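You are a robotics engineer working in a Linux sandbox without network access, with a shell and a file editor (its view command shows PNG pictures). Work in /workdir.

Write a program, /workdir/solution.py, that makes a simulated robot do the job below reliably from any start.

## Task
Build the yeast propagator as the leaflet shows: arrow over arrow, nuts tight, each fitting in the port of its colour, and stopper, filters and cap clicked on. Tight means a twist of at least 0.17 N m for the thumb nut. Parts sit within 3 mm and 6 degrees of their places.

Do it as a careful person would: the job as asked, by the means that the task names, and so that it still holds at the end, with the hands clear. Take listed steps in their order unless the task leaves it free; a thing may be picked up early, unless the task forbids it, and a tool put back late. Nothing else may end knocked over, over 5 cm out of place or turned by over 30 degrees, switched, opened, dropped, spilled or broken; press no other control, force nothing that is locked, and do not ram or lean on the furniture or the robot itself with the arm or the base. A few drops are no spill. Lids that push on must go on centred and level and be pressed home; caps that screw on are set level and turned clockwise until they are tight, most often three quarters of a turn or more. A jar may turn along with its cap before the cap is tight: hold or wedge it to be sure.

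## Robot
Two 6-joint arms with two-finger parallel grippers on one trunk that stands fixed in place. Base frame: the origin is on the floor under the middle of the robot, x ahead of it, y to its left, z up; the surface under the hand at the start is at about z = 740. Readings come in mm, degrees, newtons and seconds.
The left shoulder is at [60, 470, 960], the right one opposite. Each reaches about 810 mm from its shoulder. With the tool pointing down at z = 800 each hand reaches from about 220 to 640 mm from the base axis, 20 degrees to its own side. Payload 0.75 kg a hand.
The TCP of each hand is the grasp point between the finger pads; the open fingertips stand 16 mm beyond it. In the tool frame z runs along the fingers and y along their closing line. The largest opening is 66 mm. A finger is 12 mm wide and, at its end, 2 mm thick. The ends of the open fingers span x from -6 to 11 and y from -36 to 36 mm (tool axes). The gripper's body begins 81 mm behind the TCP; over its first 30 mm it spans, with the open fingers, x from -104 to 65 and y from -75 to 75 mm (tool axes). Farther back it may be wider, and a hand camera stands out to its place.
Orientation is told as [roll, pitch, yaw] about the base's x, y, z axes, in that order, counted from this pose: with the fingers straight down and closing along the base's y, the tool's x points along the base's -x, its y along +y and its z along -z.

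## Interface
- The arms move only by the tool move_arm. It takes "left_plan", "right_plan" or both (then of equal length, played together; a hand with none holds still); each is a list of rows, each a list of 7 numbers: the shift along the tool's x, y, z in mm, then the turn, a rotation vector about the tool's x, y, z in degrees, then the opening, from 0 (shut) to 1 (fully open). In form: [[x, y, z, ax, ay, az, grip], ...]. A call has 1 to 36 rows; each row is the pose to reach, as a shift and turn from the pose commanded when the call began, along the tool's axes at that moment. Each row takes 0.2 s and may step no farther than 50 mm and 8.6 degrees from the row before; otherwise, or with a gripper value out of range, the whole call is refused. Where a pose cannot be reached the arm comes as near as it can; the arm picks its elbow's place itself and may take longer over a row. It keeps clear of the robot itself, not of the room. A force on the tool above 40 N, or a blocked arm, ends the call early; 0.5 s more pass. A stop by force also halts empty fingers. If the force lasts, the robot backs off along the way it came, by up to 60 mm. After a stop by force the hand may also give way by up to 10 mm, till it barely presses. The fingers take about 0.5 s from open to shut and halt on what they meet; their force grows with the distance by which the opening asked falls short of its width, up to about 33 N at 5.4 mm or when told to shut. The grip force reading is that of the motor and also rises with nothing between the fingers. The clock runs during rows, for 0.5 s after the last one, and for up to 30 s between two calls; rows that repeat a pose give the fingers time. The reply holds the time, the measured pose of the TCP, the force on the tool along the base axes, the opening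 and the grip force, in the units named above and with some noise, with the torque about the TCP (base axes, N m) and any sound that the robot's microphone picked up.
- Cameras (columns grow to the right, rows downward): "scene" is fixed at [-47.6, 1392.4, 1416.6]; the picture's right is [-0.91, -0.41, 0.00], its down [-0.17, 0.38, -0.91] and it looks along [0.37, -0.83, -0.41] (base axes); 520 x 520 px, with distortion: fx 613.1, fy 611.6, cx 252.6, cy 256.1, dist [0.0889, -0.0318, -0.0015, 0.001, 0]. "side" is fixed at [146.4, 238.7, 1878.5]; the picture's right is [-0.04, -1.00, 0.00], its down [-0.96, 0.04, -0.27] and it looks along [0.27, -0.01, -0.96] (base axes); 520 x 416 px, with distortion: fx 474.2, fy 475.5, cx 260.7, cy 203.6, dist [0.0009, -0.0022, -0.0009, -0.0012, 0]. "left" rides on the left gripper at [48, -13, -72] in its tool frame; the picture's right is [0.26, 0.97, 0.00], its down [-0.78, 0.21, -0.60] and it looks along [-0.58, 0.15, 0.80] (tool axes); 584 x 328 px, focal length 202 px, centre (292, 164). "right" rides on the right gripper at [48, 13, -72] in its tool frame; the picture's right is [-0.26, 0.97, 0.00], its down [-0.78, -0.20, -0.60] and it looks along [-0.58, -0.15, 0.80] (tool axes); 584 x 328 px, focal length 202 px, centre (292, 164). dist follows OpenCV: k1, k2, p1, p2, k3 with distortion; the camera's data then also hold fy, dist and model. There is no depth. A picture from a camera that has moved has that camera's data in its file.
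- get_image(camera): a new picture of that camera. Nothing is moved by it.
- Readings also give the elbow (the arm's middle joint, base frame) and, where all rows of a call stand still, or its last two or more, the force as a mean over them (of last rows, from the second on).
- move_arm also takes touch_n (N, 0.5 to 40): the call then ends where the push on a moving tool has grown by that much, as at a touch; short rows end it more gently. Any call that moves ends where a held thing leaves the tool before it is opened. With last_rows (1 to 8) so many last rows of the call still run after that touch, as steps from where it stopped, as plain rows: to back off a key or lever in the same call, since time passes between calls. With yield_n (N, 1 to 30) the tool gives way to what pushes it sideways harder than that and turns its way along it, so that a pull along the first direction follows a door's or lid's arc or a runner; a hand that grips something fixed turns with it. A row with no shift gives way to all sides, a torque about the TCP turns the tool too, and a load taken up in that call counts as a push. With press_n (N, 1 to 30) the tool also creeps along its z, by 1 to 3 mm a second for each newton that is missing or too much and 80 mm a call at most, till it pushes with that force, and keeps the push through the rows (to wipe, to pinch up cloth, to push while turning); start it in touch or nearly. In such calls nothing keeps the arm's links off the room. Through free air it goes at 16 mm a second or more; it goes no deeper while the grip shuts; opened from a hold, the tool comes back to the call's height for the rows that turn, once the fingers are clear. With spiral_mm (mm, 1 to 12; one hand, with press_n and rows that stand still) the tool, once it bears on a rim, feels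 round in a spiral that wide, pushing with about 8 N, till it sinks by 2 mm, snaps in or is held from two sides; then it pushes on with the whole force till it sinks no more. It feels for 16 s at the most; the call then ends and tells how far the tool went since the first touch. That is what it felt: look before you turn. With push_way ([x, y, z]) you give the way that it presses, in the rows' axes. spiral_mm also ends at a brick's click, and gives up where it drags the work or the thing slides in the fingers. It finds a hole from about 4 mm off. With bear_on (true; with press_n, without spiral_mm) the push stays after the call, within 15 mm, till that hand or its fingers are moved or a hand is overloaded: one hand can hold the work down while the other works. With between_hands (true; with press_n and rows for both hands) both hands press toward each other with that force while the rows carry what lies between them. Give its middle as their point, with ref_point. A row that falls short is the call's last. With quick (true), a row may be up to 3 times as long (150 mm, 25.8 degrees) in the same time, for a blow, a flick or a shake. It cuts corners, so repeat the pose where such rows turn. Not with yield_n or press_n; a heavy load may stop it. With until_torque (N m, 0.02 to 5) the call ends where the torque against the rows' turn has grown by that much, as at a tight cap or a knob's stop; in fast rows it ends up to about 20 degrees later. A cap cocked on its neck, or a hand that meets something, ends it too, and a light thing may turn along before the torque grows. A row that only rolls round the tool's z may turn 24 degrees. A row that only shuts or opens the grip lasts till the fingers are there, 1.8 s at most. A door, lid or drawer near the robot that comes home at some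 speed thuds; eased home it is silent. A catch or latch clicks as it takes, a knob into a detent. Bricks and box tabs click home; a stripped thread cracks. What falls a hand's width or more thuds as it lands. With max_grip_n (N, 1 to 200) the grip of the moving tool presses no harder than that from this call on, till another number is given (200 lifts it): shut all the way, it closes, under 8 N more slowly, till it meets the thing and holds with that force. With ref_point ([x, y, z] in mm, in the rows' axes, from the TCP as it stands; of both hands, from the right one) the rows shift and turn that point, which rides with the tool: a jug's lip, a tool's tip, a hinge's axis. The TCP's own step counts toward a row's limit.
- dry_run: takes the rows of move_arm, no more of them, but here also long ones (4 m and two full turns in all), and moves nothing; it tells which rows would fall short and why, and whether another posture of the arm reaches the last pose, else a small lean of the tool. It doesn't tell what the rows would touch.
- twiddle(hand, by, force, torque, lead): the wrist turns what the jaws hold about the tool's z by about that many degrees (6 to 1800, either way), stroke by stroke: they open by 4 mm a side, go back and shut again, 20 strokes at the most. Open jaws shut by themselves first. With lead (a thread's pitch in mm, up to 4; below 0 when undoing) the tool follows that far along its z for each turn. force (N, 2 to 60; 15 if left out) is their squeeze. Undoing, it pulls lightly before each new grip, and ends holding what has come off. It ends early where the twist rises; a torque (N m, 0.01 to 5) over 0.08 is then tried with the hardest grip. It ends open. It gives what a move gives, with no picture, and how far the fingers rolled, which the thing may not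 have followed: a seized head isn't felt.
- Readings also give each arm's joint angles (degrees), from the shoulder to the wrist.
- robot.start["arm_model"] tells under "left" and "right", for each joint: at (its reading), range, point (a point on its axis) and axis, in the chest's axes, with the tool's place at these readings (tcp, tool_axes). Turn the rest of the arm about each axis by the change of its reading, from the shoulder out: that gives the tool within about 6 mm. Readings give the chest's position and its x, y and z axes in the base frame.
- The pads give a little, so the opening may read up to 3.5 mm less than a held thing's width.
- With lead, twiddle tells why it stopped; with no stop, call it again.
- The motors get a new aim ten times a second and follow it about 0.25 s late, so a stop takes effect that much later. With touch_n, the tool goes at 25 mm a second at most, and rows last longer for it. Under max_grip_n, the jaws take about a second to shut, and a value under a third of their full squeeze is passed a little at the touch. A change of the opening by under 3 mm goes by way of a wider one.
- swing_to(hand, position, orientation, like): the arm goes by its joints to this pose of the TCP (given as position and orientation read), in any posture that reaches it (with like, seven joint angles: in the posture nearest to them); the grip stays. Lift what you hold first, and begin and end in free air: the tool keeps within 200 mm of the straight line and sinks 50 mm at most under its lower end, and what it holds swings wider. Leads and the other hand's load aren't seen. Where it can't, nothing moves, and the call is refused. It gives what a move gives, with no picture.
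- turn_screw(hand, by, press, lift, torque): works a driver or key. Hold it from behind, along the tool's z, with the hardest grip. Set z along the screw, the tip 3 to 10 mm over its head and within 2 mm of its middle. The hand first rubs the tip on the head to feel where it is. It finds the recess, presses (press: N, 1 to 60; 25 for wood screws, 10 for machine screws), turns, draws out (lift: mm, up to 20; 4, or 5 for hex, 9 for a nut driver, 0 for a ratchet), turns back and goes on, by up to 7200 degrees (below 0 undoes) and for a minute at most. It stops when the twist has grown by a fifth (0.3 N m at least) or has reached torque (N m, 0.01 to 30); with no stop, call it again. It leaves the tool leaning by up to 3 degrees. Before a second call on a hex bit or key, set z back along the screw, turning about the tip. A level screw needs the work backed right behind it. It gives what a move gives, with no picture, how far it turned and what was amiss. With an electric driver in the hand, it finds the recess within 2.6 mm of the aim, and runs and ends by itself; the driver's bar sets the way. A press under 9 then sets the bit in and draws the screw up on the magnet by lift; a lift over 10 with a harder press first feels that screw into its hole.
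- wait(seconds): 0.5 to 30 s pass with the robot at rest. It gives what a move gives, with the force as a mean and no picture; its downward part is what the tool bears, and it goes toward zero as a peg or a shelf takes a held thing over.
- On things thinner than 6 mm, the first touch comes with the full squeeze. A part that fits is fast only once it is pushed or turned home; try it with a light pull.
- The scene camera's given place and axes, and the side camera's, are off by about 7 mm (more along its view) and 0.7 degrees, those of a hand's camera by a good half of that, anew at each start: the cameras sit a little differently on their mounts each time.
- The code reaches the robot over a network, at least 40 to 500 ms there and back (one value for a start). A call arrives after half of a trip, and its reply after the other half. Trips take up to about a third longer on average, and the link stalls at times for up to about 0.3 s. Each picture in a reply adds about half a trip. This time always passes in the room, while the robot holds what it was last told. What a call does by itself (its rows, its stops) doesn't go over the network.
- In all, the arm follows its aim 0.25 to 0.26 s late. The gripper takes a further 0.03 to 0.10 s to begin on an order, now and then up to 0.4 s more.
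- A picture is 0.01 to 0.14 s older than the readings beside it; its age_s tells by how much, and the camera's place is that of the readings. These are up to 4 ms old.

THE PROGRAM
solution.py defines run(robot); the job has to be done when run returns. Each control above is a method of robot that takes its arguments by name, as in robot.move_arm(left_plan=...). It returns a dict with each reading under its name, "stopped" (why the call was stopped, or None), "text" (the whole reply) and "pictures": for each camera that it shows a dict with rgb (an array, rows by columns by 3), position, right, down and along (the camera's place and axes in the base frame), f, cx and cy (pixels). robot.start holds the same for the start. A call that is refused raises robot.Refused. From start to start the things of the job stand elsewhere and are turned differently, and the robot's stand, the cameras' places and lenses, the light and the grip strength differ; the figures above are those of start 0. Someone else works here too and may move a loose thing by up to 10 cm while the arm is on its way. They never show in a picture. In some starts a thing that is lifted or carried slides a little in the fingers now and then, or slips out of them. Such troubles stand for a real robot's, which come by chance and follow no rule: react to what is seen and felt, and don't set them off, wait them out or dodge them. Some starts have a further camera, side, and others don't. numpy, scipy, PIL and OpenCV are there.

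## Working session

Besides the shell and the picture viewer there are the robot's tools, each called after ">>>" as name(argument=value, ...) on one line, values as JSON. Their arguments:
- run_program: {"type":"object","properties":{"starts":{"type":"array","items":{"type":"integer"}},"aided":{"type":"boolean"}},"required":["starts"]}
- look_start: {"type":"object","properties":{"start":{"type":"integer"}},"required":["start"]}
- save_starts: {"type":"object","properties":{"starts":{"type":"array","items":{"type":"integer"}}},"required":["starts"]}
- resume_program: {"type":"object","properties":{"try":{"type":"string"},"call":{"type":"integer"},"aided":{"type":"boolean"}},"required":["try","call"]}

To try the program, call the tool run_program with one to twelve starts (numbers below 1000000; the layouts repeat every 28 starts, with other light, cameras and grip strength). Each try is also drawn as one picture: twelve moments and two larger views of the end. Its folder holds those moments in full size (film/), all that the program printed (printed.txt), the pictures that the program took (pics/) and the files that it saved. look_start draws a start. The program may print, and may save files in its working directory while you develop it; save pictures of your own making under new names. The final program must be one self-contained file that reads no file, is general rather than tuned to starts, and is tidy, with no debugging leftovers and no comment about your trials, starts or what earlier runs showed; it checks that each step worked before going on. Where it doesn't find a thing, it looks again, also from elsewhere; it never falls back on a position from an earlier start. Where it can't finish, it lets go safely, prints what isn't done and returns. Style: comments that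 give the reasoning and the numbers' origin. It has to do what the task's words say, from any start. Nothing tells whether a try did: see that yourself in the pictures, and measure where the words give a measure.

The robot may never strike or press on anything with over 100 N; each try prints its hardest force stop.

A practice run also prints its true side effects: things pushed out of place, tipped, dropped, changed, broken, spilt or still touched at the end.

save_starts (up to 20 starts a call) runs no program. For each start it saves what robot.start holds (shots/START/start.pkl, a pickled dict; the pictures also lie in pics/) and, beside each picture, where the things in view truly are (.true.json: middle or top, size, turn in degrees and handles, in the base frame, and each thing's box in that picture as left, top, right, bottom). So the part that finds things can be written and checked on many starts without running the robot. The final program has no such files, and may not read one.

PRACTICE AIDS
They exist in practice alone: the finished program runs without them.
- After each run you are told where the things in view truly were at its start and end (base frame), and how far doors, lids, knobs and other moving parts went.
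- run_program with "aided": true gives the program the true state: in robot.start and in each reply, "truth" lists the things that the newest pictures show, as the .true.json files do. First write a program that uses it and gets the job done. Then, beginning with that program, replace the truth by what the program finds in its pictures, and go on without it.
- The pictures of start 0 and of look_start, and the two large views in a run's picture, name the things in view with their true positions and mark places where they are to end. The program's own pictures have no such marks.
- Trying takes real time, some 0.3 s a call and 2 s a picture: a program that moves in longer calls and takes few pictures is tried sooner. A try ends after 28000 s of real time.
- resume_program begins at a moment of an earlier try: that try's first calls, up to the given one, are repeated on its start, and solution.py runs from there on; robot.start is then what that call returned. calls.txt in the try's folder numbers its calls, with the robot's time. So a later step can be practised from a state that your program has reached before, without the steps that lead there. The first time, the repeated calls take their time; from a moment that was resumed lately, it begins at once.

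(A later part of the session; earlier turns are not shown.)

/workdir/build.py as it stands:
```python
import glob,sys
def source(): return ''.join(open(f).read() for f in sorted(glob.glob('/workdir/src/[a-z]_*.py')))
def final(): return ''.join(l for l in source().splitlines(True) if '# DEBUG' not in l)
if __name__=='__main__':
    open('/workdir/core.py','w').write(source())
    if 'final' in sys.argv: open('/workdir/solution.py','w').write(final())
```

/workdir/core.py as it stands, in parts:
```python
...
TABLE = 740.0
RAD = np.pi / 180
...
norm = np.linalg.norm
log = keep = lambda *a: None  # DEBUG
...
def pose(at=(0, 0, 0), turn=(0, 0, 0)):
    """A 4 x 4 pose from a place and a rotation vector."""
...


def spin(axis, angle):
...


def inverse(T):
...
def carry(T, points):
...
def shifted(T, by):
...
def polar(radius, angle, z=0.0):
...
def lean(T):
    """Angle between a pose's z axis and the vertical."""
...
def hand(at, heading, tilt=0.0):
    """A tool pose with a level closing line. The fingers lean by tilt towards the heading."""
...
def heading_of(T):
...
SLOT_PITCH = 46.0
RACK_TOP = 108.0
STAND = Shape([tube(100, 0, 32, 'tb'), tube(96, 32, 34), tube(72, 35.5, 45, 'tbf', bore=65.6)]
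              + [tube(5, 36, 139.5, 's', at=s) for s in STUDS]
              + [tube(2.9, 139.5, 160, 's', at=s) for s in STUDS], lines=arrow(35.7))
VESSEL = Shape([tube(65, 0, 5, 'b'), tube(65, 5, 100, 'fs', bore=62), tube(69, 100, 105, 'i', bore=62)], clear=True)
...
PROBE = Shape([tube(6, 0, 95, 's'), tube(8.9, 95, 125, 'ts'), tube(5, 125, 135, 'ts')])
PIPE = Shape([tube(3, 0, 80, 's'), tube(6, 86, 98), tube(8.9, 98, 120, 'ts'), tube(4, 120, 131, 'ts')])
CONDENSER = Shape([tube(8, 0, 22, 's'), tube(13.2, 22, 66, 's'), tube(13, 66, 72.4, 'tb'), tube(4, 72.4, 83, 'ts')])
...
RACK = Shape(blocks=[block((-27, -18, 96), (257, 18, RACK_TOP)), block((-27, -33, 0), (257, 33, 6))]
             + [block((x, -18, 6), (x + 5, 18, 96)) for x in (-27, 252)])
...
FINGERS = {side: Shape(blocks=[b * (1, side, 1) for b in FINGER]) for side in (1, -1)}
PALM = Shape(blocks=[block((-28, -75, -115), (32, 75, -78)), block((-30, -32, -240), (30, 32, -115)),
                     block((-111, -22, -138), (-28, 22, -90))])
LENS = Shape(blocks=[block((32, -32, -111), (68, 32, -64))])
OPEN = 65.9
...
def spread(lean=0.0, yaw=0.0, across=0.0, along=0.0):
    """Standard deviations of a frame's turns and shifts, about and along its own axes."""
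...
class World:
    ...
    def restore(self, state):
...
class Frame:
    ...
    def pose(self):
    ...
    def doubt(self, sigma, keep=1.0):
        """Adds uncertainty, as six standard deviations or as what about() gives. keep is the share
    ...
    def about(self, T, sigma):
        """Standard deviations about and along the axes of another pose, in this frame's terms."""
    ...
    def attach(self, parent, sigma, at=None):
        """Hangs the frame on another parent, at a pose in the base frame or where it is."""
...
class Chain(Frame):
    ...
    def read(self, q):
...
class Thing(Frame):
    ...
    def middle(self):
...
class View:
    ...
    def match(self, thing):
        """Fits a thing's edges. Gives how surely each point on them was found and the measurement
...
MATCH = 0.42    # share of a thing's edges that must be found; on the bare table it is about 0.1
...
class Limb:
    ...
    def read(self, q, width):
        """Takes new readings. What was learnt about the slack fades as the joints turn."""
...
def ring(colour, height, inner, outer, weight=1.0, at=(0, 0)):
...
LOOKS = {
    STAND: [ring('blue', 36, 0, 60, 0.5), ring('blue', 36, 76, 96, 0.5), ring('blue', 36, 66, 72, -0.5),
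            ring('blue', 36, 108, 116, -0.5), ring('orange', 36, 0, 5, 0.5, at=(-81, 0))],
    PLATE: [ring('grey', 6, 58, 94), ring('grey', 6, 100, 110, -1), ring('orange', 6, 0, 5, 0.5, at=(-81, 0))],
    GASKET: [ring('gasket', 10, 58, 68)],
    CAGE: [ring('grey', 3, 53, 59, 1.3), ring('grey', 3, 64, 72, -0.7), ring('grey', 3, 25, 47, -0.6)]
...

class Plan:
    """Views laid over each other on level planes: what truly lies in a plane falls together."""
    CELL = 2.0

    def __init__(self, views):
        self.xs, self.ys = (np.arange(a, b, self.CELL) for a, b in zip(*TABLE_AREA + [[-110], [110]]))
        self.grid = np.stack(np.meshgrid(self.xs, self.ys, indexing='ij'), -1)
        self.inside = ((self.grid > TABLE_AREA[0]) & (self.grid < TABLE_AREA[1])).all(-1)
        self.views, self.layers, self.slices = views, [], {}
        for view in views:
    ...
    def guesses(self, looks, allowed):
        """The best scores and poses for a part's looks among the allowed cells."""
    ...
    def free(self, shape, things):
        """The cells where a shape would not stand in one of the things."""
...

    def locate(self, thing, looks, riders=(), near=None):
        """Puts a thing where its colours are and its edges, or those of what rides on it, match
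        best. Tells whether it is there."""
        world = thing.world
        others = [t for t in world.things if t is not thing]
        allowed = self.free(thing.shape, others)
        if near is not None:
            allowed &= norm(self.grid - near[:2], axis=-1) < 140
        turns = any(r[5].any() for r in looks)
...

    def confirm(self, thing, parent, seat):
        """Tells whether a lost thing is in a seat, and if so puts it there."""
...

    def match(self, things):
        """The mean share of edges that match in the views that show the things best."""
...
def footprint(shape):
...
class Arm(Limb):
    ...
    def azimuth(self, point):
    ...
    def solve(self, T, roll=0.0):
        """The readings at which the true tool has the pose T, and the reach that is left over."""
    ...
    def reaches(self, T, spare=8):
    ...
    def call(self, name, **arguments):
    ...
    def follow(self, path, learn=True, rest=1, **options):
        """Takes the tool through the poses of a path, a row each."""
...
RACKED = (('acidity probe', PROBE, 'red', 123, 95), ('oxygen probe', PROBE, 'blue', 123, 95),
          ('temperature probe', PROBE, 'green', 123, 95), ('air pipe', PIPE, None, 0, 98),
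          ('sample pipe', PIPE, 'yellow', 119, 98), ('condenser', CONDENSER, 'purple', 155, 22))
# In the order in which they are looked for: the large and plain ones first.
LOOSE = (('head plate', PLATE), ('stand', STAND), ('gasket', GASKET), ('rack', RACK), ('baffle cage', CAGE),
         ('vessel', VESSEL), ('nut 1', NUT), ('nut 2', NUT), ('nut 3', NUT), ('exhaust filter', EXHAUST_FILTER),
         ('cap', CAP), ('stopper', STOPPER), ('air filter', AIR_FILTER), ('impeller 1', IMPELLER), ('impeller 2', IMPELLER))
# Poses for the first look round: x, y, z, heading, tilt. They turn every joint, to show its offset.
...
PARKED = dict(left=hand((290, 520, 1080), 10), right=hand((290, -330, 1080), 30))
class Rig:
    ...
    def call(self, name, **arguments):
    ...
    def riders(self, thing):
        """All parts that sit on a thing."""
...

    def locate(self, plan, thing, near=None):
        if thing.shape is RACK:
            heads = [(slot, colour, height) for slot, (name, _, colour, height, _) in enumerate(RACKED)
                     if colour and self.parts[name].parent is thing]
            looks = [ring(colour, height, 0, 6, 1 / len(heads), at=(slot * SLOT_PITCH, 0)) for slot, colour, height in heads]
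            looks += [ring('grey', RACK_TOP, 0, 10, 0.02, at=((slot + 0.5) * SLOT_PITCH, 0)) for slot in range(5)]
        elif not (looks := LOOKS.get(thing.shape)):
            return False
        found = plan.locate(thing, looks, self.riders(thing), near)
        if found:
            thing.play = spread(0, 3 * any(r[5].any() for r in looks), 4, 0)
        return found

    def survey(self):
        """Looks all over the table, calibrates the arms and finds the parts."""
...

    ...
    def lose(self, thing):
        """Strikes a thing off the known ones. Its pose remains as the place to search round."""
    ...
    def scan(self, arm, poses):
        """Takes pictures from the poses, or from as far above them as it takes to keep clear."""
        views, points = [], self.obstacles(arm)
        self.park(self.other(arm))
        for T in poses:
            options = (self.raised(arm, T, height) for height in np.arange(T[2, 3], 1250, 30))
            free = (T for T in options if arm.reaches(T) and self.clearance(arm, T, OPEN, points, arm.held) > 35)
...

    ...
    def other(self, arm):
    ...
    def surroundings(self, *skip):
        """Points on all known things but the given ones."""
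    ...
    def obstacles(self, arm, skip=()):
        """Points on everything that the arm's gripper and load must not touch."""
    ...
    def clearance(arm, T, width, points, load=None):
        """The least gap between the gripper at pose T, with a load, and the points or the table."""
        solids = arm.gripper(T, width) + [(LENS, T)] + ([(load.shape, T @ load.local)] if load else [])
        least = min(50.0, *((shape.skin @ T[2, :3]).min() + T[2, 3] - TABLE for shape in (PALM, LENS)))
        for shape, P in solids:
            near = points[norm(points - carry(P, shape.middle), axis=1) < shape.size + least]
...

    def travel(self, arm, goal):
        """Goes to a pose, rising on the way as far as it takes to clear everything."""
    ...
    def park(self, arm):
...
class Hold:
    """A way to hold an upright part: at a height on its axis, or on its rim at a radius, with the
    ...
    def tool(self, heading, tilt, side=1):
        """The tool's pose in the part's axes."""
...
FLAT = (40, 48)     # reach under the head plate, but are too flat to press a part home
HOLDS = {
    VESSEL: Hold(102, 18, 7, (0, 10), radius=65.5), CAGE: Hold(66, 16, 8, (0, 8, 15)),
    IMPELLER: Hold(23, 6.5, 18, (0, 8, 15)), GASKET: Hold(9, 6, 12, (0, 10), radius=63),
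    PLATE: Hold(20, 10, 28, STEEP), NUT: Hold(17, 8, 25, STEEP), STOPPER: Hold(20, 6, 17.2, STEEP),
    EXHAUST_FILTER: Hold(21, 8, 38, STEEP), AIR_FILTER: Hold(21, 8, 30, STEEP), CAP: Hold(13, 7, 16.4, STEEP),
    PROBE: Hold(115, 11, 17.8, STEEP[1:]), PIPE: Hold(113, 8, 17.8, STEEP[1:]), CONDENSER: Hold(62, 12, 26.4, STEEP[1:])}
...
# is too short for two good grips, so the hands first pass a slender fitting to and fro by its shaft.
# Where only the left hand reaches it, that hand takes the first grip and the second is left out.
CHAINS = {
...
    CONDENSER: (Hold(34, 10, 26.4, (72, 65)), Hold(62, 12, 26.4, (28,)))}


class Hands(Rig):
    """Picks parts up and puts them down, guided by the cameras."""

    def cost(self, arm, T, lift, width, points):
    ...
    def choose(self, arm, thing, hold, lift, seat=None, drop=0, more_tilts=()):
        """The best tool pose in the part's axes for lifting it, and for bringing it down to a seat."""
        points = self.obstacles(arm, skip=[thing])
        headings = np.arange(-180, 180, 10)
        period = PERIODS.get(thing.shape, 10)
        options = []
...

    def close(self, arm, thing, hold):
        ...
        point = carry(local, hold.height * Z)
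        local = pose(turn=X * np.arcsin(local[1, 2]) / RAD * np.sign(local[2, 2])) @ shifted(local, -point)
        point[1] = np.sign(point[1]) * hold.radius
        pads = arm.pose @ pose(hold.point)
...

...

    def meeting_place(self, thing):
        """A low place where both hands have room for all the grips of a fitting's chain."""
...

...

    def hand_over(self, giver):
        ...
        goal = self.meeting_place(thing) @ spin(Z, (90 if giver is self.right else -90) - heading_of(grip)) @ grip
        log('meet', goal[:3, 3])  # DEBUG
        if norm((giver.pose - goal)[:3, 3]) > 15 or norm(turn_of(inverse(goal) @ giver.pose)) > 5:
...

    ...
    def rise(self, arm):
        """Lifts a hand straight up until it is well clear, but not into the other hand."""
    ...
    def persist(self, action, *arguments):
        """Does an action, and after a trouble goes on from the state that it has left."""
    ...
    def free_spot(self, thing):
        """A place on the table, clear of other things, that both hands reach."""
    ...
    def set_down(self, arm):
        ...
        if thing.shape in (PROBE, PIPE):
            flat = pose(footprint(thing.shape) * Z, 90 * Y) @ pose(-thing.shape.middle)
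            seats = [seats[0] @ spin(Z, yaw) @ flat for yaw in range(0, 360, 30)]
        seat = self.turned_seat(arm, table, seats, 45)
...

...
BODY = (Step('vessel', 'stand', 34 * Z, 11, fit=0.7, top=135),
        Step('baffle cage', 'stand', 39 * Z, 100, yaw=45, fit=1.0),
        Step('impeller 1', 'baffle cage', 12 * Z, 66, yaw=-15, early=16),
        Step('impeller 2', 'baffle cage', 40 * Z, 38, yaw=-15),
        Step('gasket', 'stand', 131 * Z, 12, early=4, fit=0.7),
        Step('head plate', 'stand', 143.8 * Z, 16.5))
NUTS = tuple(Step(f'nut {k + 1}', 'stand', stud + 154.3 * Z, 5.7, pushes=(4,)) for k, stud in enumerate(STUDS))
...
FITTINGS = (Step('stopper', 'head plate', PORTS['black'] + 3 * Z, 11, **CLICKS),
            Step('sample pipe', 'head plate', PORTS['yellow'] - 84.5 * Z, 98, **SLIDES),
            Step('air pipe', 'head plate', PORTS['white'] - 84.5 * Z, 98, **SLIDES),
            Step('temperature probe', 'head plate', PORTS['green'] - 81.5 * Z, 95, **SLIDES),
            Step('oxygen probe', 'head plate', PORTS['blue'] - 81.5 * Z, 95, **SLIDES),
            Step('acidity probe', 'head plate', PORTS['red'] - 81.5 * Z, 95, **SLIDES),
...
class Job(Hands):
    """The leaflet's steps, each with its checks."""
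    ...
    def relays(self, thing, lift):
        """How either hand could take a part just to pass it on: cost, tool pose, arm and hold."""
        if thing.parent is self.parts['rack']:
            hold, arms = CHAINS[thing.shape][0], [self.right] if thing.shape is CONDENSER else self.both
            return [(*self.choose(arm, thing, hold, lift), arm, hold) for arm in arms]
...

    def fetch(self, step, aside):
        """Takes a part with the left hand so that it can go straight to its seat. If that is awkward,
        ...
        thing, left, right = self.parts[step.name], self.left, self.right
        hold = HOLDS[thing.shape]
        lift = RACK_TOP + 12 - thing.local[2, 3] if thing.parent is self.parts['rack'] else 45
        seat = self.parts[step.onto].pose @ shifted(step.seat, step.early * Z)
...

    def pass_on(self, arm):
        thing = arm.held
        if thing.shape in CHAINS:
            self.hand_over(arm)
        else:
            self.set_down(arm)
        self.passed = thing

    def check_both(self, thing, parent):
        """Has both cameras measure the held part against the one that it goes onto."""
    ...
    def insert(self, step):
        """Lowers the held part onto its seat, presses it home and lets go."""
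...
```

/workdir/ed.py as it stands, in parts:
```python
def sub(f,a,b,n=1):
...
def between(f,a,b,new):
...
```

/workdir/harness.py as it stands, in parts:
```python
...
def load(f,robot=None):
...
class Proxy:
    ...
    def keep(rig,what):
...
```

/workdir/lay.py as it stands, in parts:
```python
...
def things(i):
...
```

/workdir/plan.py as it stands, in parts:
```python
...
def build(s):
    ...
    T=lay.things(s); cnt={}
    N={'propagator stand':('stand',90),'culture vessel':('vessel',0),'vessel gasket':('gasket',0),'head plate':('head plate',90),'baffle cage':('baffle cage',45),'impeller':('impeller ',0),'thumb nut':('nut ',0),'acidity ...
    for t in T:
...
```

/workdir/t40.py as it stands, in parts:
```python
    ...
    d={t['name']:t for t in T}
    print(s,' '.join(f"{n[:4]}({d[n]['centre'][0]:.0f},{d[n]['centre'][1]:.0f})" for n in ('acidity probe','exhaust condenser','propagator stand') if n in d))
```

```bash
cd /workdir && grep -h "CHECKPOINT\|TROUBLE\|moved\|END\|thud" runs/040_start46/log.txt | cut -c1-150 | head -50; echo; ./lg 039_start46 920 941 | cut -c1-200
```

```text
 729 CHECKPOINT sample pipe t 1144.20 real 15
 750 CHECKPOINT sample pipe t 1171.20 real 39
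 754 REFUSED swing_to it found no way there; nothing moved
 755 REFUSED swing_to it found no way there; nothing moved
 756 REFUSED swing_to it found no way there; nothing moved
 764 CHECKPOINT sample pipe t 1186.80 real 52
 779 CHECKPOINT sample pipe t 1204.30 real 67
 803 CHECKPOINT sample pipe t 1229.10 real 91
 819 CHECKPOINT air pipe t 1256.80 real 108
 840 CHECKPOINT air pipe t 1282.00 real 127
 844 REFUSED swing_to it found no way there; nothing moved
 846 REFUSED swing_to it found no way there; nothing moved
 854 CHECKPOINT air pipe t 1296.10 real 143
 866 CHECKPOINT air pipe t 1307.60 real 156
 887 CHECKPOINT air pipe t 1332.10 real 182
 901 CHECKPOINT temperature probe t 1357.80 real 198
 921 CHECKPOINT temperature probe t 1382.90 real 222
 925 REFUSED swing_to it found no way there; nothing moved
 933 CHECKPOINT temperature probe t 1394.30 real 233
 950 CHECKPOINT temperature probe t 1413.40 real 251
 975 CHECKPOINT temperature probe t 1440.30 real 284
 989 CHECKPOINT oxygen probe t 1466.10 real 300
1007 CHECKPOINT oxygen probe t 1489.70 real 322
1011 REFUSED swing_to it found no way there; nothing moved
1019 CHECKPOINT oxygen probe t 1500.80 real 334
1034 CHECKPOINT oxygen probe t 1518.10 real 351
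1058 CHECKPOINT oxygen probe t 1543.70 real 383
1072 CHECKPOINT acidity probe t 1570.80 real 400
1095 CHECKPOINT acidity probe t 1598.90 real 422
1099 REFUSED swing_to it found no way there; nothing moved
1107 CHECKPOINT acidity probe t 1610.40 real 434
1122 CHECKPOINT acidity probe t 1627.40 real 451
1148 CHECKPOINT acidity probe t 1655.60 real 483
1162 CHECKPOINT condenser t 1680.10 real 499
1169 REFUSED swing_to it found no way there; nothing moved
1177 CHECKPOINT condenser t 1700.60 real 520
1184 moved condenser 0.48 0.68 [-0.28 -0.12 -1.34] [ 2.58  4.   -0.05]
1184 moved condenser 0.68 0.80 [ 1.49  0.79 -1.24] [ 2.24  2.11 -0.02]
1198 CHECKPOINT condenser t 1724.20 real 547
1209 CHECKPOINT cap t 1745.70 real 561
1217 CHECKPOINT cap t 1755.00 real 569
1227 CHECKPOINT cap t 1773.50 real 582
1242 moved cap 0.56 0.79 [-3.88 -0.65  3.1 ] [-0.22  6.1   0.04]
1242 moved cap 0.79 0.83 [-3.81 -0.62  2.84] [-0.22  6.15  0.05]
1247 moved cap 0.48 0.74 [-2.6  -0.01  1.34] [-0.2   8.85  0.06]
1254 CHECKPOINT cap t 1802.80 real 628
1264 CHECKPOINT air filter t 1820.50 real 639
1282 CHECKPOINT air filter t 1841.70 real 664
1292 CHECKPOINT exhaust filter t 1859.30 real 677
1314 CHECKPOINT exhaust filter t 1882.20 real 704

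 920 REFUSED swing_to it found no way there; nothing moved
 921 l off [.37 -.7 .72] F [.6 -.3 4.0]
 921 down left off [.36 -.69 .71] [.15 -.02 .24] F [.6 -.3 4.0] run [.8 1.17 1.57 -3.67 -2. 3.98] [.4 .3 -15.2] [-1.2 1.1 -.6]
 923 look lr oxygen probe:0.86
 924 REFUSED swing_to it found no way there; nothing moved
 925 l off [.59 -.88 1.67] F [-.3 .9 5.0]
 925 down left off [.58 -.9 1.69] [-.33 -.12 .15] F [-.3 .9 5.0] run [.8 1.17 1.56 -3.69 -2. 3.98] [.4 .3 -15.2] [-1.2 1.1 -.6]
 926 REFUSED swing_to it found no way there; nothing moved
 927 l off [-.48 -.18 .99] F [.1 .1 4.0]
 927 down left off [-.48 -.19 1.] [-.02 -.02 -.08] F [.1 .1 4.0] run [.8 1.17 1.56 -3.69 -2. 3.99] [.4 .3 -15.2] [-1.2 1.1 -.6]
 928 REFUSED swing_to it found no way there; nothing moved
 929 l off [-.28 -.49 1.29] F [-.3 .3 5.3]
 929 down left off [-.28 -.5 1.3] [-. -.1 -.32] F [-.3 .3 5.3] run [.8 1.17 1.56 -3.69 -2. 3.99] [.4 .3 -15.2] [-1.2 1.1 -.6]
 930 REFUSED swing_to it found no way there; nothing moved
 931 l off [-.2 -.21 .92] F [-.2 -.3 4.9]
 931 down left off [-.2 -.22 .92] [-.13 .06 .17] F [-.2 -.3 4.9] run [.8 1.17 1.56 -3.69 -2. 3.99] [.4 .3 -15.2] [-1.2 1.1 -.6]
 933 look lr oxygen probe:0.85
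 934 closed left oxygen probe 16.9 20.9 at [.04 .72 1.49]
 936 r off [.5 -.23 -.83] F [3.7 3.8 -4.3]
 938 look lr oxygen probe:0.93
 938 CHECKPOINT oxygen probe t 1427.4 real 1993
 938 seat oxygen probe .33
 938 travel left 1099.91 20 23
 939 TEXT move_arm heard: thud | stopped in row 15 (left hand): the held thing left the tool; the commanded pose is now the measured one
 939 TROUBLE Trouble('the left arm was stopped: stopped in row 15 (left hand): the held thing left the tool; the commanded pose is now the measured one')
```

```bash
cd /workdir && ls runs/039_start46/snap | awk -F. '$1>=940 && $1<1010' | head; cat show.py | head -40; cat > t42.py <<'E'
import harness,core as c,numpy as np,cv2
from core import *
job,views=harness.load('runs/039_start46/snap/0953.pkl')
print(len(views))
cv2.imwrite('v/a.png',np.vstack([v.rgb[...,::-1] for v in views[:3]]))
E
python t42.py
```

```text
0953.pkl
0992.pkl
1002.pkl
"""show.py run call[,call..] [crop:thing] : snapshots with the model drawn over them"""
import sys,glob,harness,numpy as np,cv2
import core as c
from tools import sheet
from dv import crop
def get(run,n,study=True):
    f=glob.glob(f'runs/{run}*/snap/{n:04d}.pkl'); k=-1
    if not f: f=glob.glob(f'runs/{run}*/snap/{n+1:04d}.pkl'); k=0
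    rig,x=harness.load(f[0]); vs,wary=x if isinstance(x,tuple) else ([x],())
    for v in vs: v.__dict__.pop('image',None)
    if study: rig.shares=c.study(vs,wary)
    return rig,vs[k]
def overlay(v,s=1.5,gain=130,box=None,dots=True):
    im=(v.balanced(0.2)[...,::-1]*gain).clip(0,255).astype(np.uint8); im=cv2.resize(im,None,fx=s,fy=s,interpolation=cv2.INTER_CUBIC)
    for t in v.world.things if dots else []:
        if len(t.shape.edges) and c.carry(c.inverse(v.arm.camera.pose),t.middle)[2]>-t.shape.size:
            for p in v.edge_points(t,t.pose,v.arm.camera.pose)[0]: cv2.circle(im,tuple(np.round(((p+.5)*s-.5)*16).astype(int)),12,(0,255,255) if t.parent not in [a.tool for a in v.world.arms] else (255,0,255),-1,cv2.LINE_AA,4)
    if box: im=im[int(box[1]*s):int(box[3]*s),int(box[0]*s):int(box[2]*s)]
    return im
if __name__=='__main__':
    run=sys.argv[1]; ns=[int(x) for x in sys.argv[2].split(',')]; o=dict(a.split('=') for a in sys.argv[3:]); ims=[]; lab=[]
    for n in ns:
        rig,v=get(run,n,int(o.get('study',1)))
        for dots in {'0':[0],'1':[1],'2':[0,1]}[o.get('dots','1')]:
            if 'crop' in o: ims.append(crop(v,rig.parts[o['crop']],int(o.get('size',380)),things=v.world.things,dots=dots,rad=float(o.get('rad',0)) or None,pad=float(o.get('pad',1.15))))
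            else: ims.append(overlay(v,float(o.get('s',1.3)),box=eval(o.get('box','None')),dots=dots))
            lab.append(f'{n} {v.arm.side}')
    sheet(ims,'v/a.png',int(o.get('cols',4 if 'crop' in o else 2)),1,lab)
3
```

View /workdir/v/a.png

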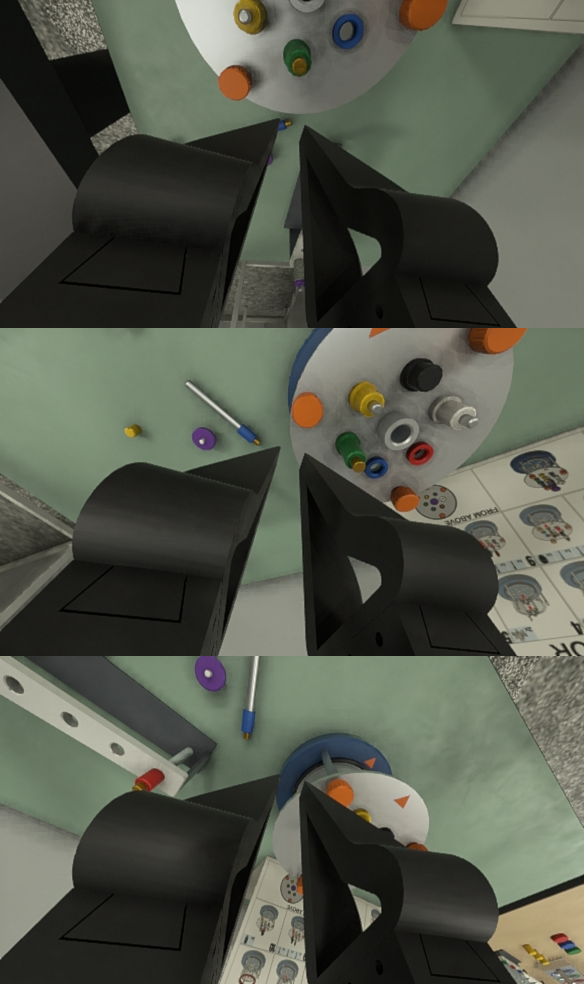

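```bash
cd /workdir && cat ed.py && cat > e_2.py <<'E'
from ed import *
# --- finding
sub('e',"""class Plan:
""",'''# How a fallen fitting lies: its angle from upright, given by the radii of its two ends, then the
# place of its coloured part along its axis, and places where it is bare.
FALLEN = {PROBE: (88.3, 110, (15, 35, 55, 75)), PIPE: (86.6, 109, (15, 35, 55, 75)), CONDENSER: (90, 69, (10, 30, 50))}


def lying(shape, angle):
    """The pose of a part that has fallen over by an angle, on the plane z = 0."""
    T = spin(Y, angle) @ pose(-shape.middle)
    return shifted(T, -carry(T, shape.skin)[:, 2].min() * Z)


def fallen(shape, colour):
    """What a fallen fitting looks like, and its pose."""
    angle, head, shaft = FALLEN[shape]
    T = lying(shape, angle)
    head, *shaft = carry(T, np.outer((head, *shaft), Z))
    return [ring(colour, 14, 0, 6, at=head)] + [ring('grey', 8, 0, 2, 1 / len(shaft), at=p) for p in shaft], T


class Plan:
''')
between('e',"    def locate(self, thing, looks, riders=(), near=None):","    def confirm(",'''    def locate(self, thing, postures, riders=(), near=None):
        """Puts a thing where its colours are and its edges, or those of what rides on it, match
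        best. postures are pairs of its looks and its pose on the table. Tells whether it is there."""
        world = thing.world
        others = [t for t in world.things if t is not thing]
        allowed = self.free(thing.shape, others)
        if near is not None:
            allowed &= norm(self.grid - near[:2], axis=-1) < 140
        world.things = others + [thing] + [t for t in riders if t not in others]
        start, results = world.state(), []
        for looks, rest in postures:
            sigma = spread(0, 3 * any(r[5].any() for r in looks), 4, 0)
            for score, T in self.guesses(looks, allowed):
                for yaw in (0, -6, 6) if thing.shape is STAND else (0,):    # pillars look alike
                    world.restore(start)
                    thing.attach(None, spread(), T @ spin(Z, yaw) @ rest)
                    thing.play = thing.about(T, sigma)
                    thing.doubt(thing.play)
                    results.append((score, self.match([t for t in (thing, *riders) if len(t.shape.edges)]), world.state()))
        score, share, state = max(results, key=lambda r: r[0] + 2 * r[1])
        log('locate', thing.name, [(round(a, 2), round(b, 2)) for a, b, _ in results])  # DEBUG
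        found = share > MATCH and score > (0.08 if thing.shape is VESSEL else 0.3)
        world.restore(state if found else start)
        if not found:
            world.things = others
        return found

''')
between('g',"    def locate(self, plan, thing, near=None):","    def survey(",'''    def locate(self, plan, thing, near=None):
        if thing.shape is RACK:
            heads = [(slot, colour, height) for slot, (name, _, colour, height, _) in enumerate(RACKED)
                     if colour != 'white' and self.parts[name].parent is thing]      # the rack is pale too
            looks = [ring(colour, height, 0, 6, 1 / len(heads), at=(slot * SLOT_PITCH, 0)) for slot, colour, height in heads]
            looks += [ring('grey', RACK_TOP, 0, 10, 0.02, at=((slot + 0.5) * SLOT_PITCH, 0)) for slot in range(5)]
            postures = [(looks, np.eye(4))]
        elif thing.shape in FALLEN:
            postures = [fallen(thing.shape, colour) for name, _, colour, _, _ in RACKED if name == thing.name]
        else:
            postures = [(LOOKS[thing.shape], np.eye(4))]
        return plan.locate(thing, postures, self.riders(thing), near)

''')
sub('g',"('air pipe', PIPE, None, 0, 98)","('air pipe', PIPE, 'white', 119, 98)")
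sub('g',"""        self.park(self.other(arm))
        for T in poses:""","""        self.park(self.other(arm))
        arm.opening = arm.opening if arm.held else OPEN
        for T in poses:""")
sub('g',"""        least = min(50.0, *((shape.skin @ T[2, :3]).min() + T[2, 3] - TABLE for shape in (PALM, LENS)))
""","""        least = min(50.0, *(carry(P, shape.skin)[:, 2].min() - TABLE for shape, P in solids if shape not in FINGERS.values()))
""")
# --- taking
sub('h',"""        headings = np.arange(-180, 180, 10)
""","""        headings = np.arange(-180, 180, 10) if lean(thing.pose) < 30 else [0]     # from above, if it lies
""")
sub('h',"""        local = pose(turn=X * np.arcsin(local[1, 2]) / RAD * np.sign(local[2, 2])) @ shifted(local, -point)
""","""        local = pose(turn=np.cross(Y, local[:3, 2]) * np.arcsin(local[1, 2]) / RAD) @ shifted(local, -point)
""")
sub('h',"""# Where only the left hand reaches it, that hand takes the first grip and the second is left out.
""","")
sub('h',"""

class Hands(Rig):""","""
# Where the left hand gets at a fitting better, it takes it like this, and the last two grips follow.
LEFT_FIRST = {PROBE: CHAINS[PROBE][0], PIPE: CHAINS[PIPE][0], CONDENSER: Hold(60, 10, 26.4, (72, 65))}


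class Hands(Rig):""")
sub('h',"""            flat = pose(footprint(thing.shape) * Z, 90 * Y) @ pose(-thing.shape.middle)
""","""            flat = lying(thing.shape, FALLEN[thing.shape][0])
""")
between('i',"        if thing.parent is self.parts['rack']:\n            hold, arms","    def fetch(",'''        if thing.shape in CHAINS:
            firsts = (self.left, LEFT_FIRST[thing.shape]), (self.right, CHAINS[thing.shape][0])
            return [(*self.choose(arm, thing, hold, lift), arm, hold) for arm, hold in firsts]
        hold, flat = HOLDS[thing.shape], FLAT if thing.shape.size < 40 else ()
        return [(*self.choose(arm, thing, hold, lift, self.free_spot(thing), 45, flat), arm, hold) for arm in self.both]

''')
sub('i',"""        hold = HOLDS[thing.shape]
        lift =""","""        hold, aside = HOLDS[thing.shape], aside or lean(thing.pose) > 30
        lift =""")
E
python e_2.py && python build.py && cat > t43.py <<'E'
import harness,core as c,numpy as np,cv2,time
from core import *
c.log=lambda *a:print(*map(harness.fmt,a))
job,views=harness.load('runs/039_start46/snap/0953.pkl')
th=job.parts['oxygen probe']; print(th.pose[:3,3])
t=time.time(); print(job.locate(Plan(views),th,th.pose[:3,3]),th.middle,th.pose[:3,2],time.time()-t)
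for a in job.both: a.read(a.solve(PARKED[a.side])[0],OPEN)
for r in job.relays(th,45): print(r[0],r[2].side)
E
python t43.py
```

```text
def sub(f,a,b,n=1):
    f=f if '/' in f else __import__('glob').glob(f'/workdir/src/{f}_*.py')[0]
    s=open(f).read(); assert s.count(a)>=1,(f,a); open(f,'w').write(s.replace(a,b,n))
def between(f,a,b,new):
    f=__import__('glob').glob(f'/workdir/src/{f}_*.py')[0]
    s=open(f).read(); i=s.index(a); j=s.index(b,i) if b else len(s); open(f,'w').write(s[:i]+new+s[j:])
[488.43 140.99 968.89]Traceback (most recent call last):
  File "/workdir/t43.py", line 6, in <module>
    t=time.time(); print(job.locate(Plan(views),th,th.pose[:3,3]),th.middle,th.pose[:3,2],time.time()-t)
                         ~~~~~~~~~~^^^^^^^^^^^^^^^^^^^^^^^^^^^^^^
  File "/workdir/core.py", line 1283, in locate
    return plan.locate(thing, postures, self.riders(thing), near)
           ~~~~~~~~~~~^^^^^^^^^^^^^^^^^^^^^^^^^^^^^^^^^^^^^^^^^^^
  File "/workdir/core.py", line 942, in locate
    results.append((score, self.match([t for t in (thing, *riders) if len(t.shape.edges)]), world.state()))
                           ~~~~~~~~~~^^^^^^^^^^^^^^^^^^^^^^^^^^^^^^^^^^^^^^^^^^^^^^^^^^^^^
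  File "/workdir/core.py", line 979, in match
    found = view.match(thing)
  File "/workdir/core.py", line 533, in match
    step = self.best_guess(pixels, normals, moves, cov, faint)
  File "/workdir/core.py", line 507, in best_guess
    offsets, sure, _, _ = self.edges_across(pixels, normals, min(3 * sigma + 2, 40) // 1, faint)
                          ~~~~~~~~~~~~~~~~~^^^^^^^^^^^^^^^^^^^^^^^^^^^^^^^^^^^^^^^^^^^^^^^^^^^^^
  File "/workdir/core.py", line 486, in edges_across
    colours += cv2.remap(self.image, p.astype(np.float32), None, cv2.INTER_LINEAR,
               ~~~~~~~~~^^^^^^^^^^^^^^^^^^^^^^^^^^^^^^^^^^^^^^^^^^^^^^^^^^^^^^^^^^
                         borderMode=cv2.BORDER_REPLICATE) / 3
                         ^^^^^^^^^^^^^^^^^^^^^^^^^^^^^^^^
cv2.error: OpenCV(4.12.0) /io/opencv/modules/imgproc/src/imgwarp.cpp:694: error: (-215:Assertion failed) !ssize.empty() in function 'remapBilinear'
```

```bash
cd /workdir && sed -i "s/^th=job/[v.__dict__.pop('image',0) for v in views]\nth=job/" t43.py && python t43.py
```

```text
[488.43 140.99 968.89]
locate oxygen probe [[1.71 0.54] [1.70 0.56]]
True [464.83  58.06 748.08] [0.9  0.43 0.03] 0.2632317543029785
choose left oxygen probe [inf inf inf]
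choose right oxygen probe [inf inf inf]
inf left
inf right
```

```bash
cd /workdir && cat > t44.py <<'E'
import harness,core as c,numpy as np,cv2,time
from core import *
job,views=harness.load('runs/039_start46/snap/0953.pkl')
for a in job.both: a.read(a.solve(PARKED[a.side])[0],OPEN)
for arm,hd in ((job.left,-90),(job.right,90)):
    for place in ((340,0,826),(300,-80,826),(340,0,946),(300,-80,946)):
        print(arm.side,place,[ (t,int(arm.reaches(pose(place)@Hold(106,6,17.8,()).tool(hd,t),20)),int(arm.solve(pose(place)@Hold(106,6,17.8,()).tool(hd,t))[0][4])) for t in (65,75,90,105,120)])
L=lying(PROBE,88.3)
for tilts in ((75,71,65),(75,65,90),(75,65,90,105),(75,65,90,105,120)):
    print(tilts)
    for x in (300,380,460,540,620):
        row=[]
        for y in (-250,-150,-50,50,150,250,350,450):
            ok=0
            for yaw in range(0,360,15):
                P=pose((x,y,TABLE),Z*yaw)@L
                ok+=any(a.reaches(T) and a.reaches(shifted(T,45*Z)) for a in job.both for t in tilts for T in [P@Hold(106,6,17.8,()).tool(0,t)])
            row.append(ok)
        print(x,row)
E
python t44.py
```

```text
left (340, 0, 826) [(65, 1, -39), (75, 1, -49), (90, 1, -66), (105, 1, -84), (120, 1, -99)]
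left (300, -80, 826) [(65, 1, -30), (75, 1, -39), (90, 1, -58), (105, 1, -76), (120, 1, -91)]
left (340, 0, 946) [(65, 1, 42), (75, 1, -44), (90, 1, -56), (105, 1, -72), (120, 1, -89)]
left (300, -80, 946) [(65, 1, 33), (75, 1, -33), (90, 1, -46), (105, 1, -63), (120, 1, -80)]
right (340, 0, 826) [(65, 1, -40), (75, 1, -50), (90, 1, -67), (105, 1, -85), (120, 0, -101)]
right (300, -80, 826) [(65, 1, -45), (75, 1, -57), (90, 1, -76), (105, 1, -95), (120, 0, -112)]
right (340, 0, 946) [(65, 1, 41), (75, 1, -45), (90, 1, -57), (105, 1, -73), (120, 1, -90)]
right (300, -80, 946) [(65, 1, 44), (75, 1, -50), (90, 1, -64), (105, 1, -82), (120, 1, -100)]
(75, 71, 65)
300 [23, 24, 23, 23, 24, 23, 23, 24]
380 [24, 23, 21, 21, 23, 24, 24, 24]
460 [23, 20, 14, 15, 20, 23, 23, 24]
540 [17, 12, 8, 8, 12, 18, 23, 23]
620 [10, 6, 3, 1, 6, 10, 12, 13]
(75, 65, 90)
300 [23, 24, 23, 23, 24, 23, 23, 24]
380 [24, 23, 24, 24, 23, 24, 24, 23]
460 [23, 24, 16, 17, 24, 23, 23, 24]
540 [23, 14, 8, 8, 14, 24, 23, 23]
620 [10, 6, 3, 1, 6, 10, 15, 19]
(75, 65, 90, 105)
300 [23, 24, 24, 24, 24, 23, 23, 24]
380 [24, 23, 24, 24, 23, 24, 24, 23]
460 [23, 24, 23, 23, 24, 23, 23, 24]
540 [23, 23, 8, 8, 23, 24, 23, 23]
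620 [18, 6, 3, 1, 6, 16, 23, 23]
(75, 65, 90, 105, 120)
300 [23, 24, 24, 24, 24, 23, 23, 24]
380 [24, 23, 24, 24, 23, 24, 24, 23]
460 [23, 24, 23, 23, 24, 23, 23, 24]
540 [23, 23, 13, 13, 23, 24, 23, 23]
620 [20, 9, 3, 1, 9, 20, 23, 23]
```

```bash
cd /workdir && cat > e_3.py <<'E'
from ed import *
sub('h',"(75, 71, 65))","(75, 71, 65, 90, 105))")
sub('h',"(73, 70, 65))","(73, 70, 65, 90, 105))")
sub('h',"Hold(34, 10, 26.4, (72, 65))","Hold(34, 10, 26.4, (72, 65, 90, 105))")
sub('h',"Hold(60, 10, 26.4, (72, 65))","Hold(60, 10, 26.4, (72, 65, 90, 105))")
between('h',"    def meeting_place(","        log('meet'",'''    def meeting_place(self, giver):
        """The giver's pose at a low place where both hands have room for all grips of a chain."""
        def merit(place):
            gaps = [30, thing.shape.gaps(carry(inverse(place), points)).min()]
            for (arm, hold, tool), back in itertools.product(grips, (0, 50)):
                T = place @ tool @ pose(-back * Z)
                gaps.append(self.clearance(arm, T, hold.opening, points) if arm.reaches(T, 30) else -99)
            return min(gaps) - norm(place[:3, 3] - best) / 20

        thing, headings = giver.held, {self.right: 90, self.left: -90}
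        chain, points, grip = CHAINS[thing.shape], self.surroundings(thing), inverse(thing.local)
        grip = spin(Z, headings[giver] - heading_of(grip)) @ grip
        grips = [(giver, giver.hold, grip)] + [(arm, hold, hold.tool(headings[arm], hold.tilts[0]))
                                               for arm, hold in zip(itertools.cycle(headings), chain)]
        best = np.array([340, 0, TABLE + 156 - chain[-2].height])
        places = [pose(best + by) for by in itertools.product((0, -40), (0, -40, -80), (0, 40, 80, 120))]
        return max(places, key=merit) @ grip

    def hand_over(self, giver):
        """Passes a fitting on to the next grip of its chain. The hands face each other, since their
        bodies would meet in any other pose."""
        thing, taker, chain = giver.held, self.other(giver), CHAINS[giver.held.shape]
        hold, goal = chain[-2 if giver is self.left else chain.index(giver.hold) + 1], self.meeting_place(giver)
''')
E
python e_3.py && python build.py && python t43.py && cat > exp10.py <<'E'
"""practice only: drops parts on purpose and lets the program recover them"""
import core as c, numpy as np
from core import *
def truth(job,word):
    for r in job.robot.calls[::-1][:60]:
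        for t in r[3].get('truth') or []:
            if word in t['name']: c.log('TRUTH',r[0],t['name'],t['centre'],t.get('yaw')); return
    c.log('TRUTH none')
def drop(job,arm,step,rng):
    thing=arm.held; stand=job.stand.pose[:3,3]
    for _ in range(200):
        u=rng.uniform(0,.7); p=np.array([340,0,0])*(1-u)+u*stand+rng.normal(0,30,3); p[2]=TABLE+rng.uniform(90,200)
        if norm(p[:2]-stand[:2])<112: continue
        grip=inverse(thing.local); hd=arm.azimuth(p)
        T=pose(p)@spin(Z,hd-heading_of(grip))@spin(X,rng.normal(0,3))@grip
        if arm.reaches(T) and job.clearance(arm,T,OPEN,job.obstacles(arm),thing)>20: break
    job.travel(arm,T); c.log('DROP',thing.name,thing.pose[:3,3]); arm.grip(arm.width+14)
    job.call('wait',seconds=2); job.lose(thing); arm.held=None; job.rise(arm)
def get(job,step):
    class Got(Exception): pass
    def stop(step): raise Got
    job.insert=stop
    try: job.persist(job.mount,step)
    except Got: return True
    except (Trouble,job.robot.Refused) as t:
        c.log('FAILED',step.name,t); print('FAILED',step.name,t)
        for arm in job.both:
            if arm.held: job.persist(job.lower,arm)
            job.persist(job.park,arm)
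    finally: del job.insert
def main(robot,job):
    job=Job(robot); job.persist(job.survey); rng=np.random.default_rng(int(job.stand.pose[0,3]*1000))
    for k in (0,1,4,5): job.persist(job.mount,BODY[k])
    job.world.things.remove(job.parts['baffle cage'])
    c.keep(job,'body')
    for step in rng.permutation(FITTINGS[1:7])[:3]:
        try:
            job.persist(job.fetch,step,False); arm=job.left if job.left.held else job.right
            for k in range(2):
                drop(job,arm,step,rng); ok=get(job,step); arm=job.left; c.log('RESULT',step.name,ok); truth(job,step.name.replace('condenser','exhaust condenser'))
                print(step.name,ok)
                if not ok: break
            else: job.persist(job.mount,step)
        except (Trouble,robot.Refused) as t: c.log('FAILED2',t); print('FAILED2',t)
    small=[NUTS[0],FITTINGS[0],*FITTINGS[7:],BODY[2]]
    for step in rng.permutation(small)[:4]:
        try:
            thing=job.parts[step.name]; job.persist(job.fetch,step,True); arm=job.left if job.left.held else job.right
            drop(job,arm,step,rng); last=thing.pose[:3,3]; arm=job.left if last[1]>60 else job.right
            views=job.scan(arm,[hand(last*(1,1,0)-polar(50,h,-1000),h) for h in arm.azimuth(last)+np.array([-60,0,60])])
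            word={'nut 1':'thumb nut','impeller 1':'impeller'}.get(step.name,step.name)
            ts=[t for r in robot.calls[-8:] for t in r[3].get('truth') or [] if word in t['name'] and all(norm(np.array(t['centre'][:2])-k.middle[:2])>8 for k in job.world.things if k.shape is thing.shape)]
            c.log('SMALL',step.name,ts[-1:]); 
            if ts and ts[-1]['centre'][2]>700:
                p=np.array(ts[-1]['centre'],float); arm=job.left if p[1]>60 else job.right
                views+=job.scan(arm,[hand(p*(1,1,0)-polar(15,h,-830),h,10) for h in arm.azimuth(p)+np.array([-70,0,70])])
                job.world.things.append(thing); thing.attach(None,spread(),pose((*p[:2],TABLE))); thing.shape=c.RACK if 0 else thing.shape
            c.keep(job,(views,(thing,ts[-1:])))
        except (Trouble,robot.Refused) as t: c.log('FAILED3',t); print('FAILED3',t)
E
cat > solution.py <<'E'
import sys; sys.path.insert(0,'/workdir')
import harness, exp10
def run(robot): harness.run(robot,exp10.main)
E
python - <<'E'
import json,glob
print({t['name'] for f in glob.glob('/workdir/shots/*/pics/*.true.json') for t in json.load(open(f))['things']})
print(json.load(open(glob.glob('/workdir/shots/0/pics/*.true.json')[0]))['things'][0])
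E
grep -rn "truth" exp*.py | head -3
```

```text
[488.43 140.99 968.89]
locate oxygen probe [[1.71 0.54] [1.70 0.56]]
True [464.83  58.06 748.08] [0.9  0.43 0.03] 0.28774213790893555
choose left oxygen probe [inf inf inf 15.13 5.97]
choose right oxygen probe [inf inf inf inf inf]
5.9703122749344075 left
inf right
{'impeller', 'head plate', 'propagator stand', 'air pipe', 'temperature probe', 'thumb nut', 'exhaust condenser', 'vessel gasket', 'culture vessel', 'sample pipe', 'baffle cage', 'acidity probe', 'oxygen probe'}
{'name': 'propagator stand', 'centre': [506.0, 259.0, 821.0], 'size': [200.0, 200.0, 161.0], 'yaw': -90.0, 'tilt': 0, 'foot_top_z': [740.0, 901.0], 'box': [207, 131, 289, 224]}
exp10.py:4:def truth(job,word):
exp10.py:6:        for t in r[3].get('truth') or []:
exp10.py:40:                drop(job,arm,step,rng); ok=get(job,step); arm=job.left; c.log('RESULT',step.name,ok); truth(job,step.name.replace('condenser','exhaust condenser'))
```

```bash
cd /workdir && python - <<'E'
from ed import *
sub('/workdir/exp10.py',"t['centre'],t.get('yaw'))","t['centre'],t.get('yaw'),t.get('tilt'))")
sub('/workdir/exp10.py',"""            if ts and ts[-1]['centre'][2]>700:
                p=np.array(ts[-1]['centre'],float);""","""            if not ts or ts[-1]['centre'][2]>700:
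                p=np.array(ts[-1]['centre'],float) if ts else last;""")
sub('/workdir/exp10.py',"; thing.shape=c.RACK if 0 else thing.shape","")
E
python -c "import exp10" && timeout 300 python plan.py 1 13 | cut -c1-400
```

```text
1 t32 rows4101 !conde:linf/0,l2/2,r4/0,<l0t90>,m340,6,925,@hop/come_down r [340.  -5. 914.] -1 head plate,m340,-5,901,s0 gap-1 sp9
13 t35 rows5227 
```

```bash
cd /workdir && sed -i 's/, 90, 105))/))/g; s/Hold(60, 10, 26.4, (72, 65))/Hold(64, 10, 26.4, (72, 65))/' src/h_hands.py && python - <<'E'
from ed import *
sub('i',"""            return [(*self.choose(arm, thing, hold, lift), arm, hold) for arm, hold in firsts]
""","""            more = (90, 105) if thing.parent is None else ()    # these reach farther for one that lies
            return [(*self.choose(arm, thing, hold, lift, more_tilts=more), arm, hold) for arm, hold in firsts]
""")
E
python build.py && grep -n "Hold(1\|Hold(34\|Hold(64" src/h_hands.py | tail -5; timeout 300 python plan.py -v 1 22 | sed 's/.*conde/conde/' | cut -c1-200
```

```text
27:    PROBE: Hold(115, 11, 17.8, STEEP[1:]), PIPE: Hold(113, 8, 17.8, STEEP[1:]), CONDENSER: Hold(62, 12, 26.4, STEEP[1:])}
31:    PROBE: (Hold(106, 6, 17.8, (75, 71, 65)), Hold(32, 7, 12, (62,)), Hold(70, 7, 12, (75,)), Hold(115, 11, 17.8, (28,))),
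32:    PIPE: (Hold(107.5, 5, 17.8, (73, 70, 65)), Hold(30, 7, 6, (62,)), Hold(66, 7, 6, (75,)), Hold(113, 8, 17.8, (28,))),
33:    CONDENSER: (Hold(34, 10, 26.4, (72, 65)), Hold(62, 12, 26.4, (28,)))}
36:LEFT_FIRST = {PROBE: CHAINS[PROBE][0], PIPE: CHAINS[PIPE][0], CONDENSER: Hold(64, 10, 26.4, (72, 65))}
conde:linf/0,l2/0,r4/0,<l2t72>,m340,5,931,m340,-5,901,s0 cap:linf/0,l6/6,r1/1,<r0t10>,s0,l2/0,<l0t0>,s2 air f:l4/4,<l0t32>,s1 exhau:l5/4,<l1t32>,s0
conde:linf/0,l1/0,r4/0,<l1t72>,m340,5,931,m340,-5,901,s0 cap:l2/0,<l0t0>,s2 air f:l5/3,<l1t25>,s1 exhau:l3/3,<l0t25>,s0
```

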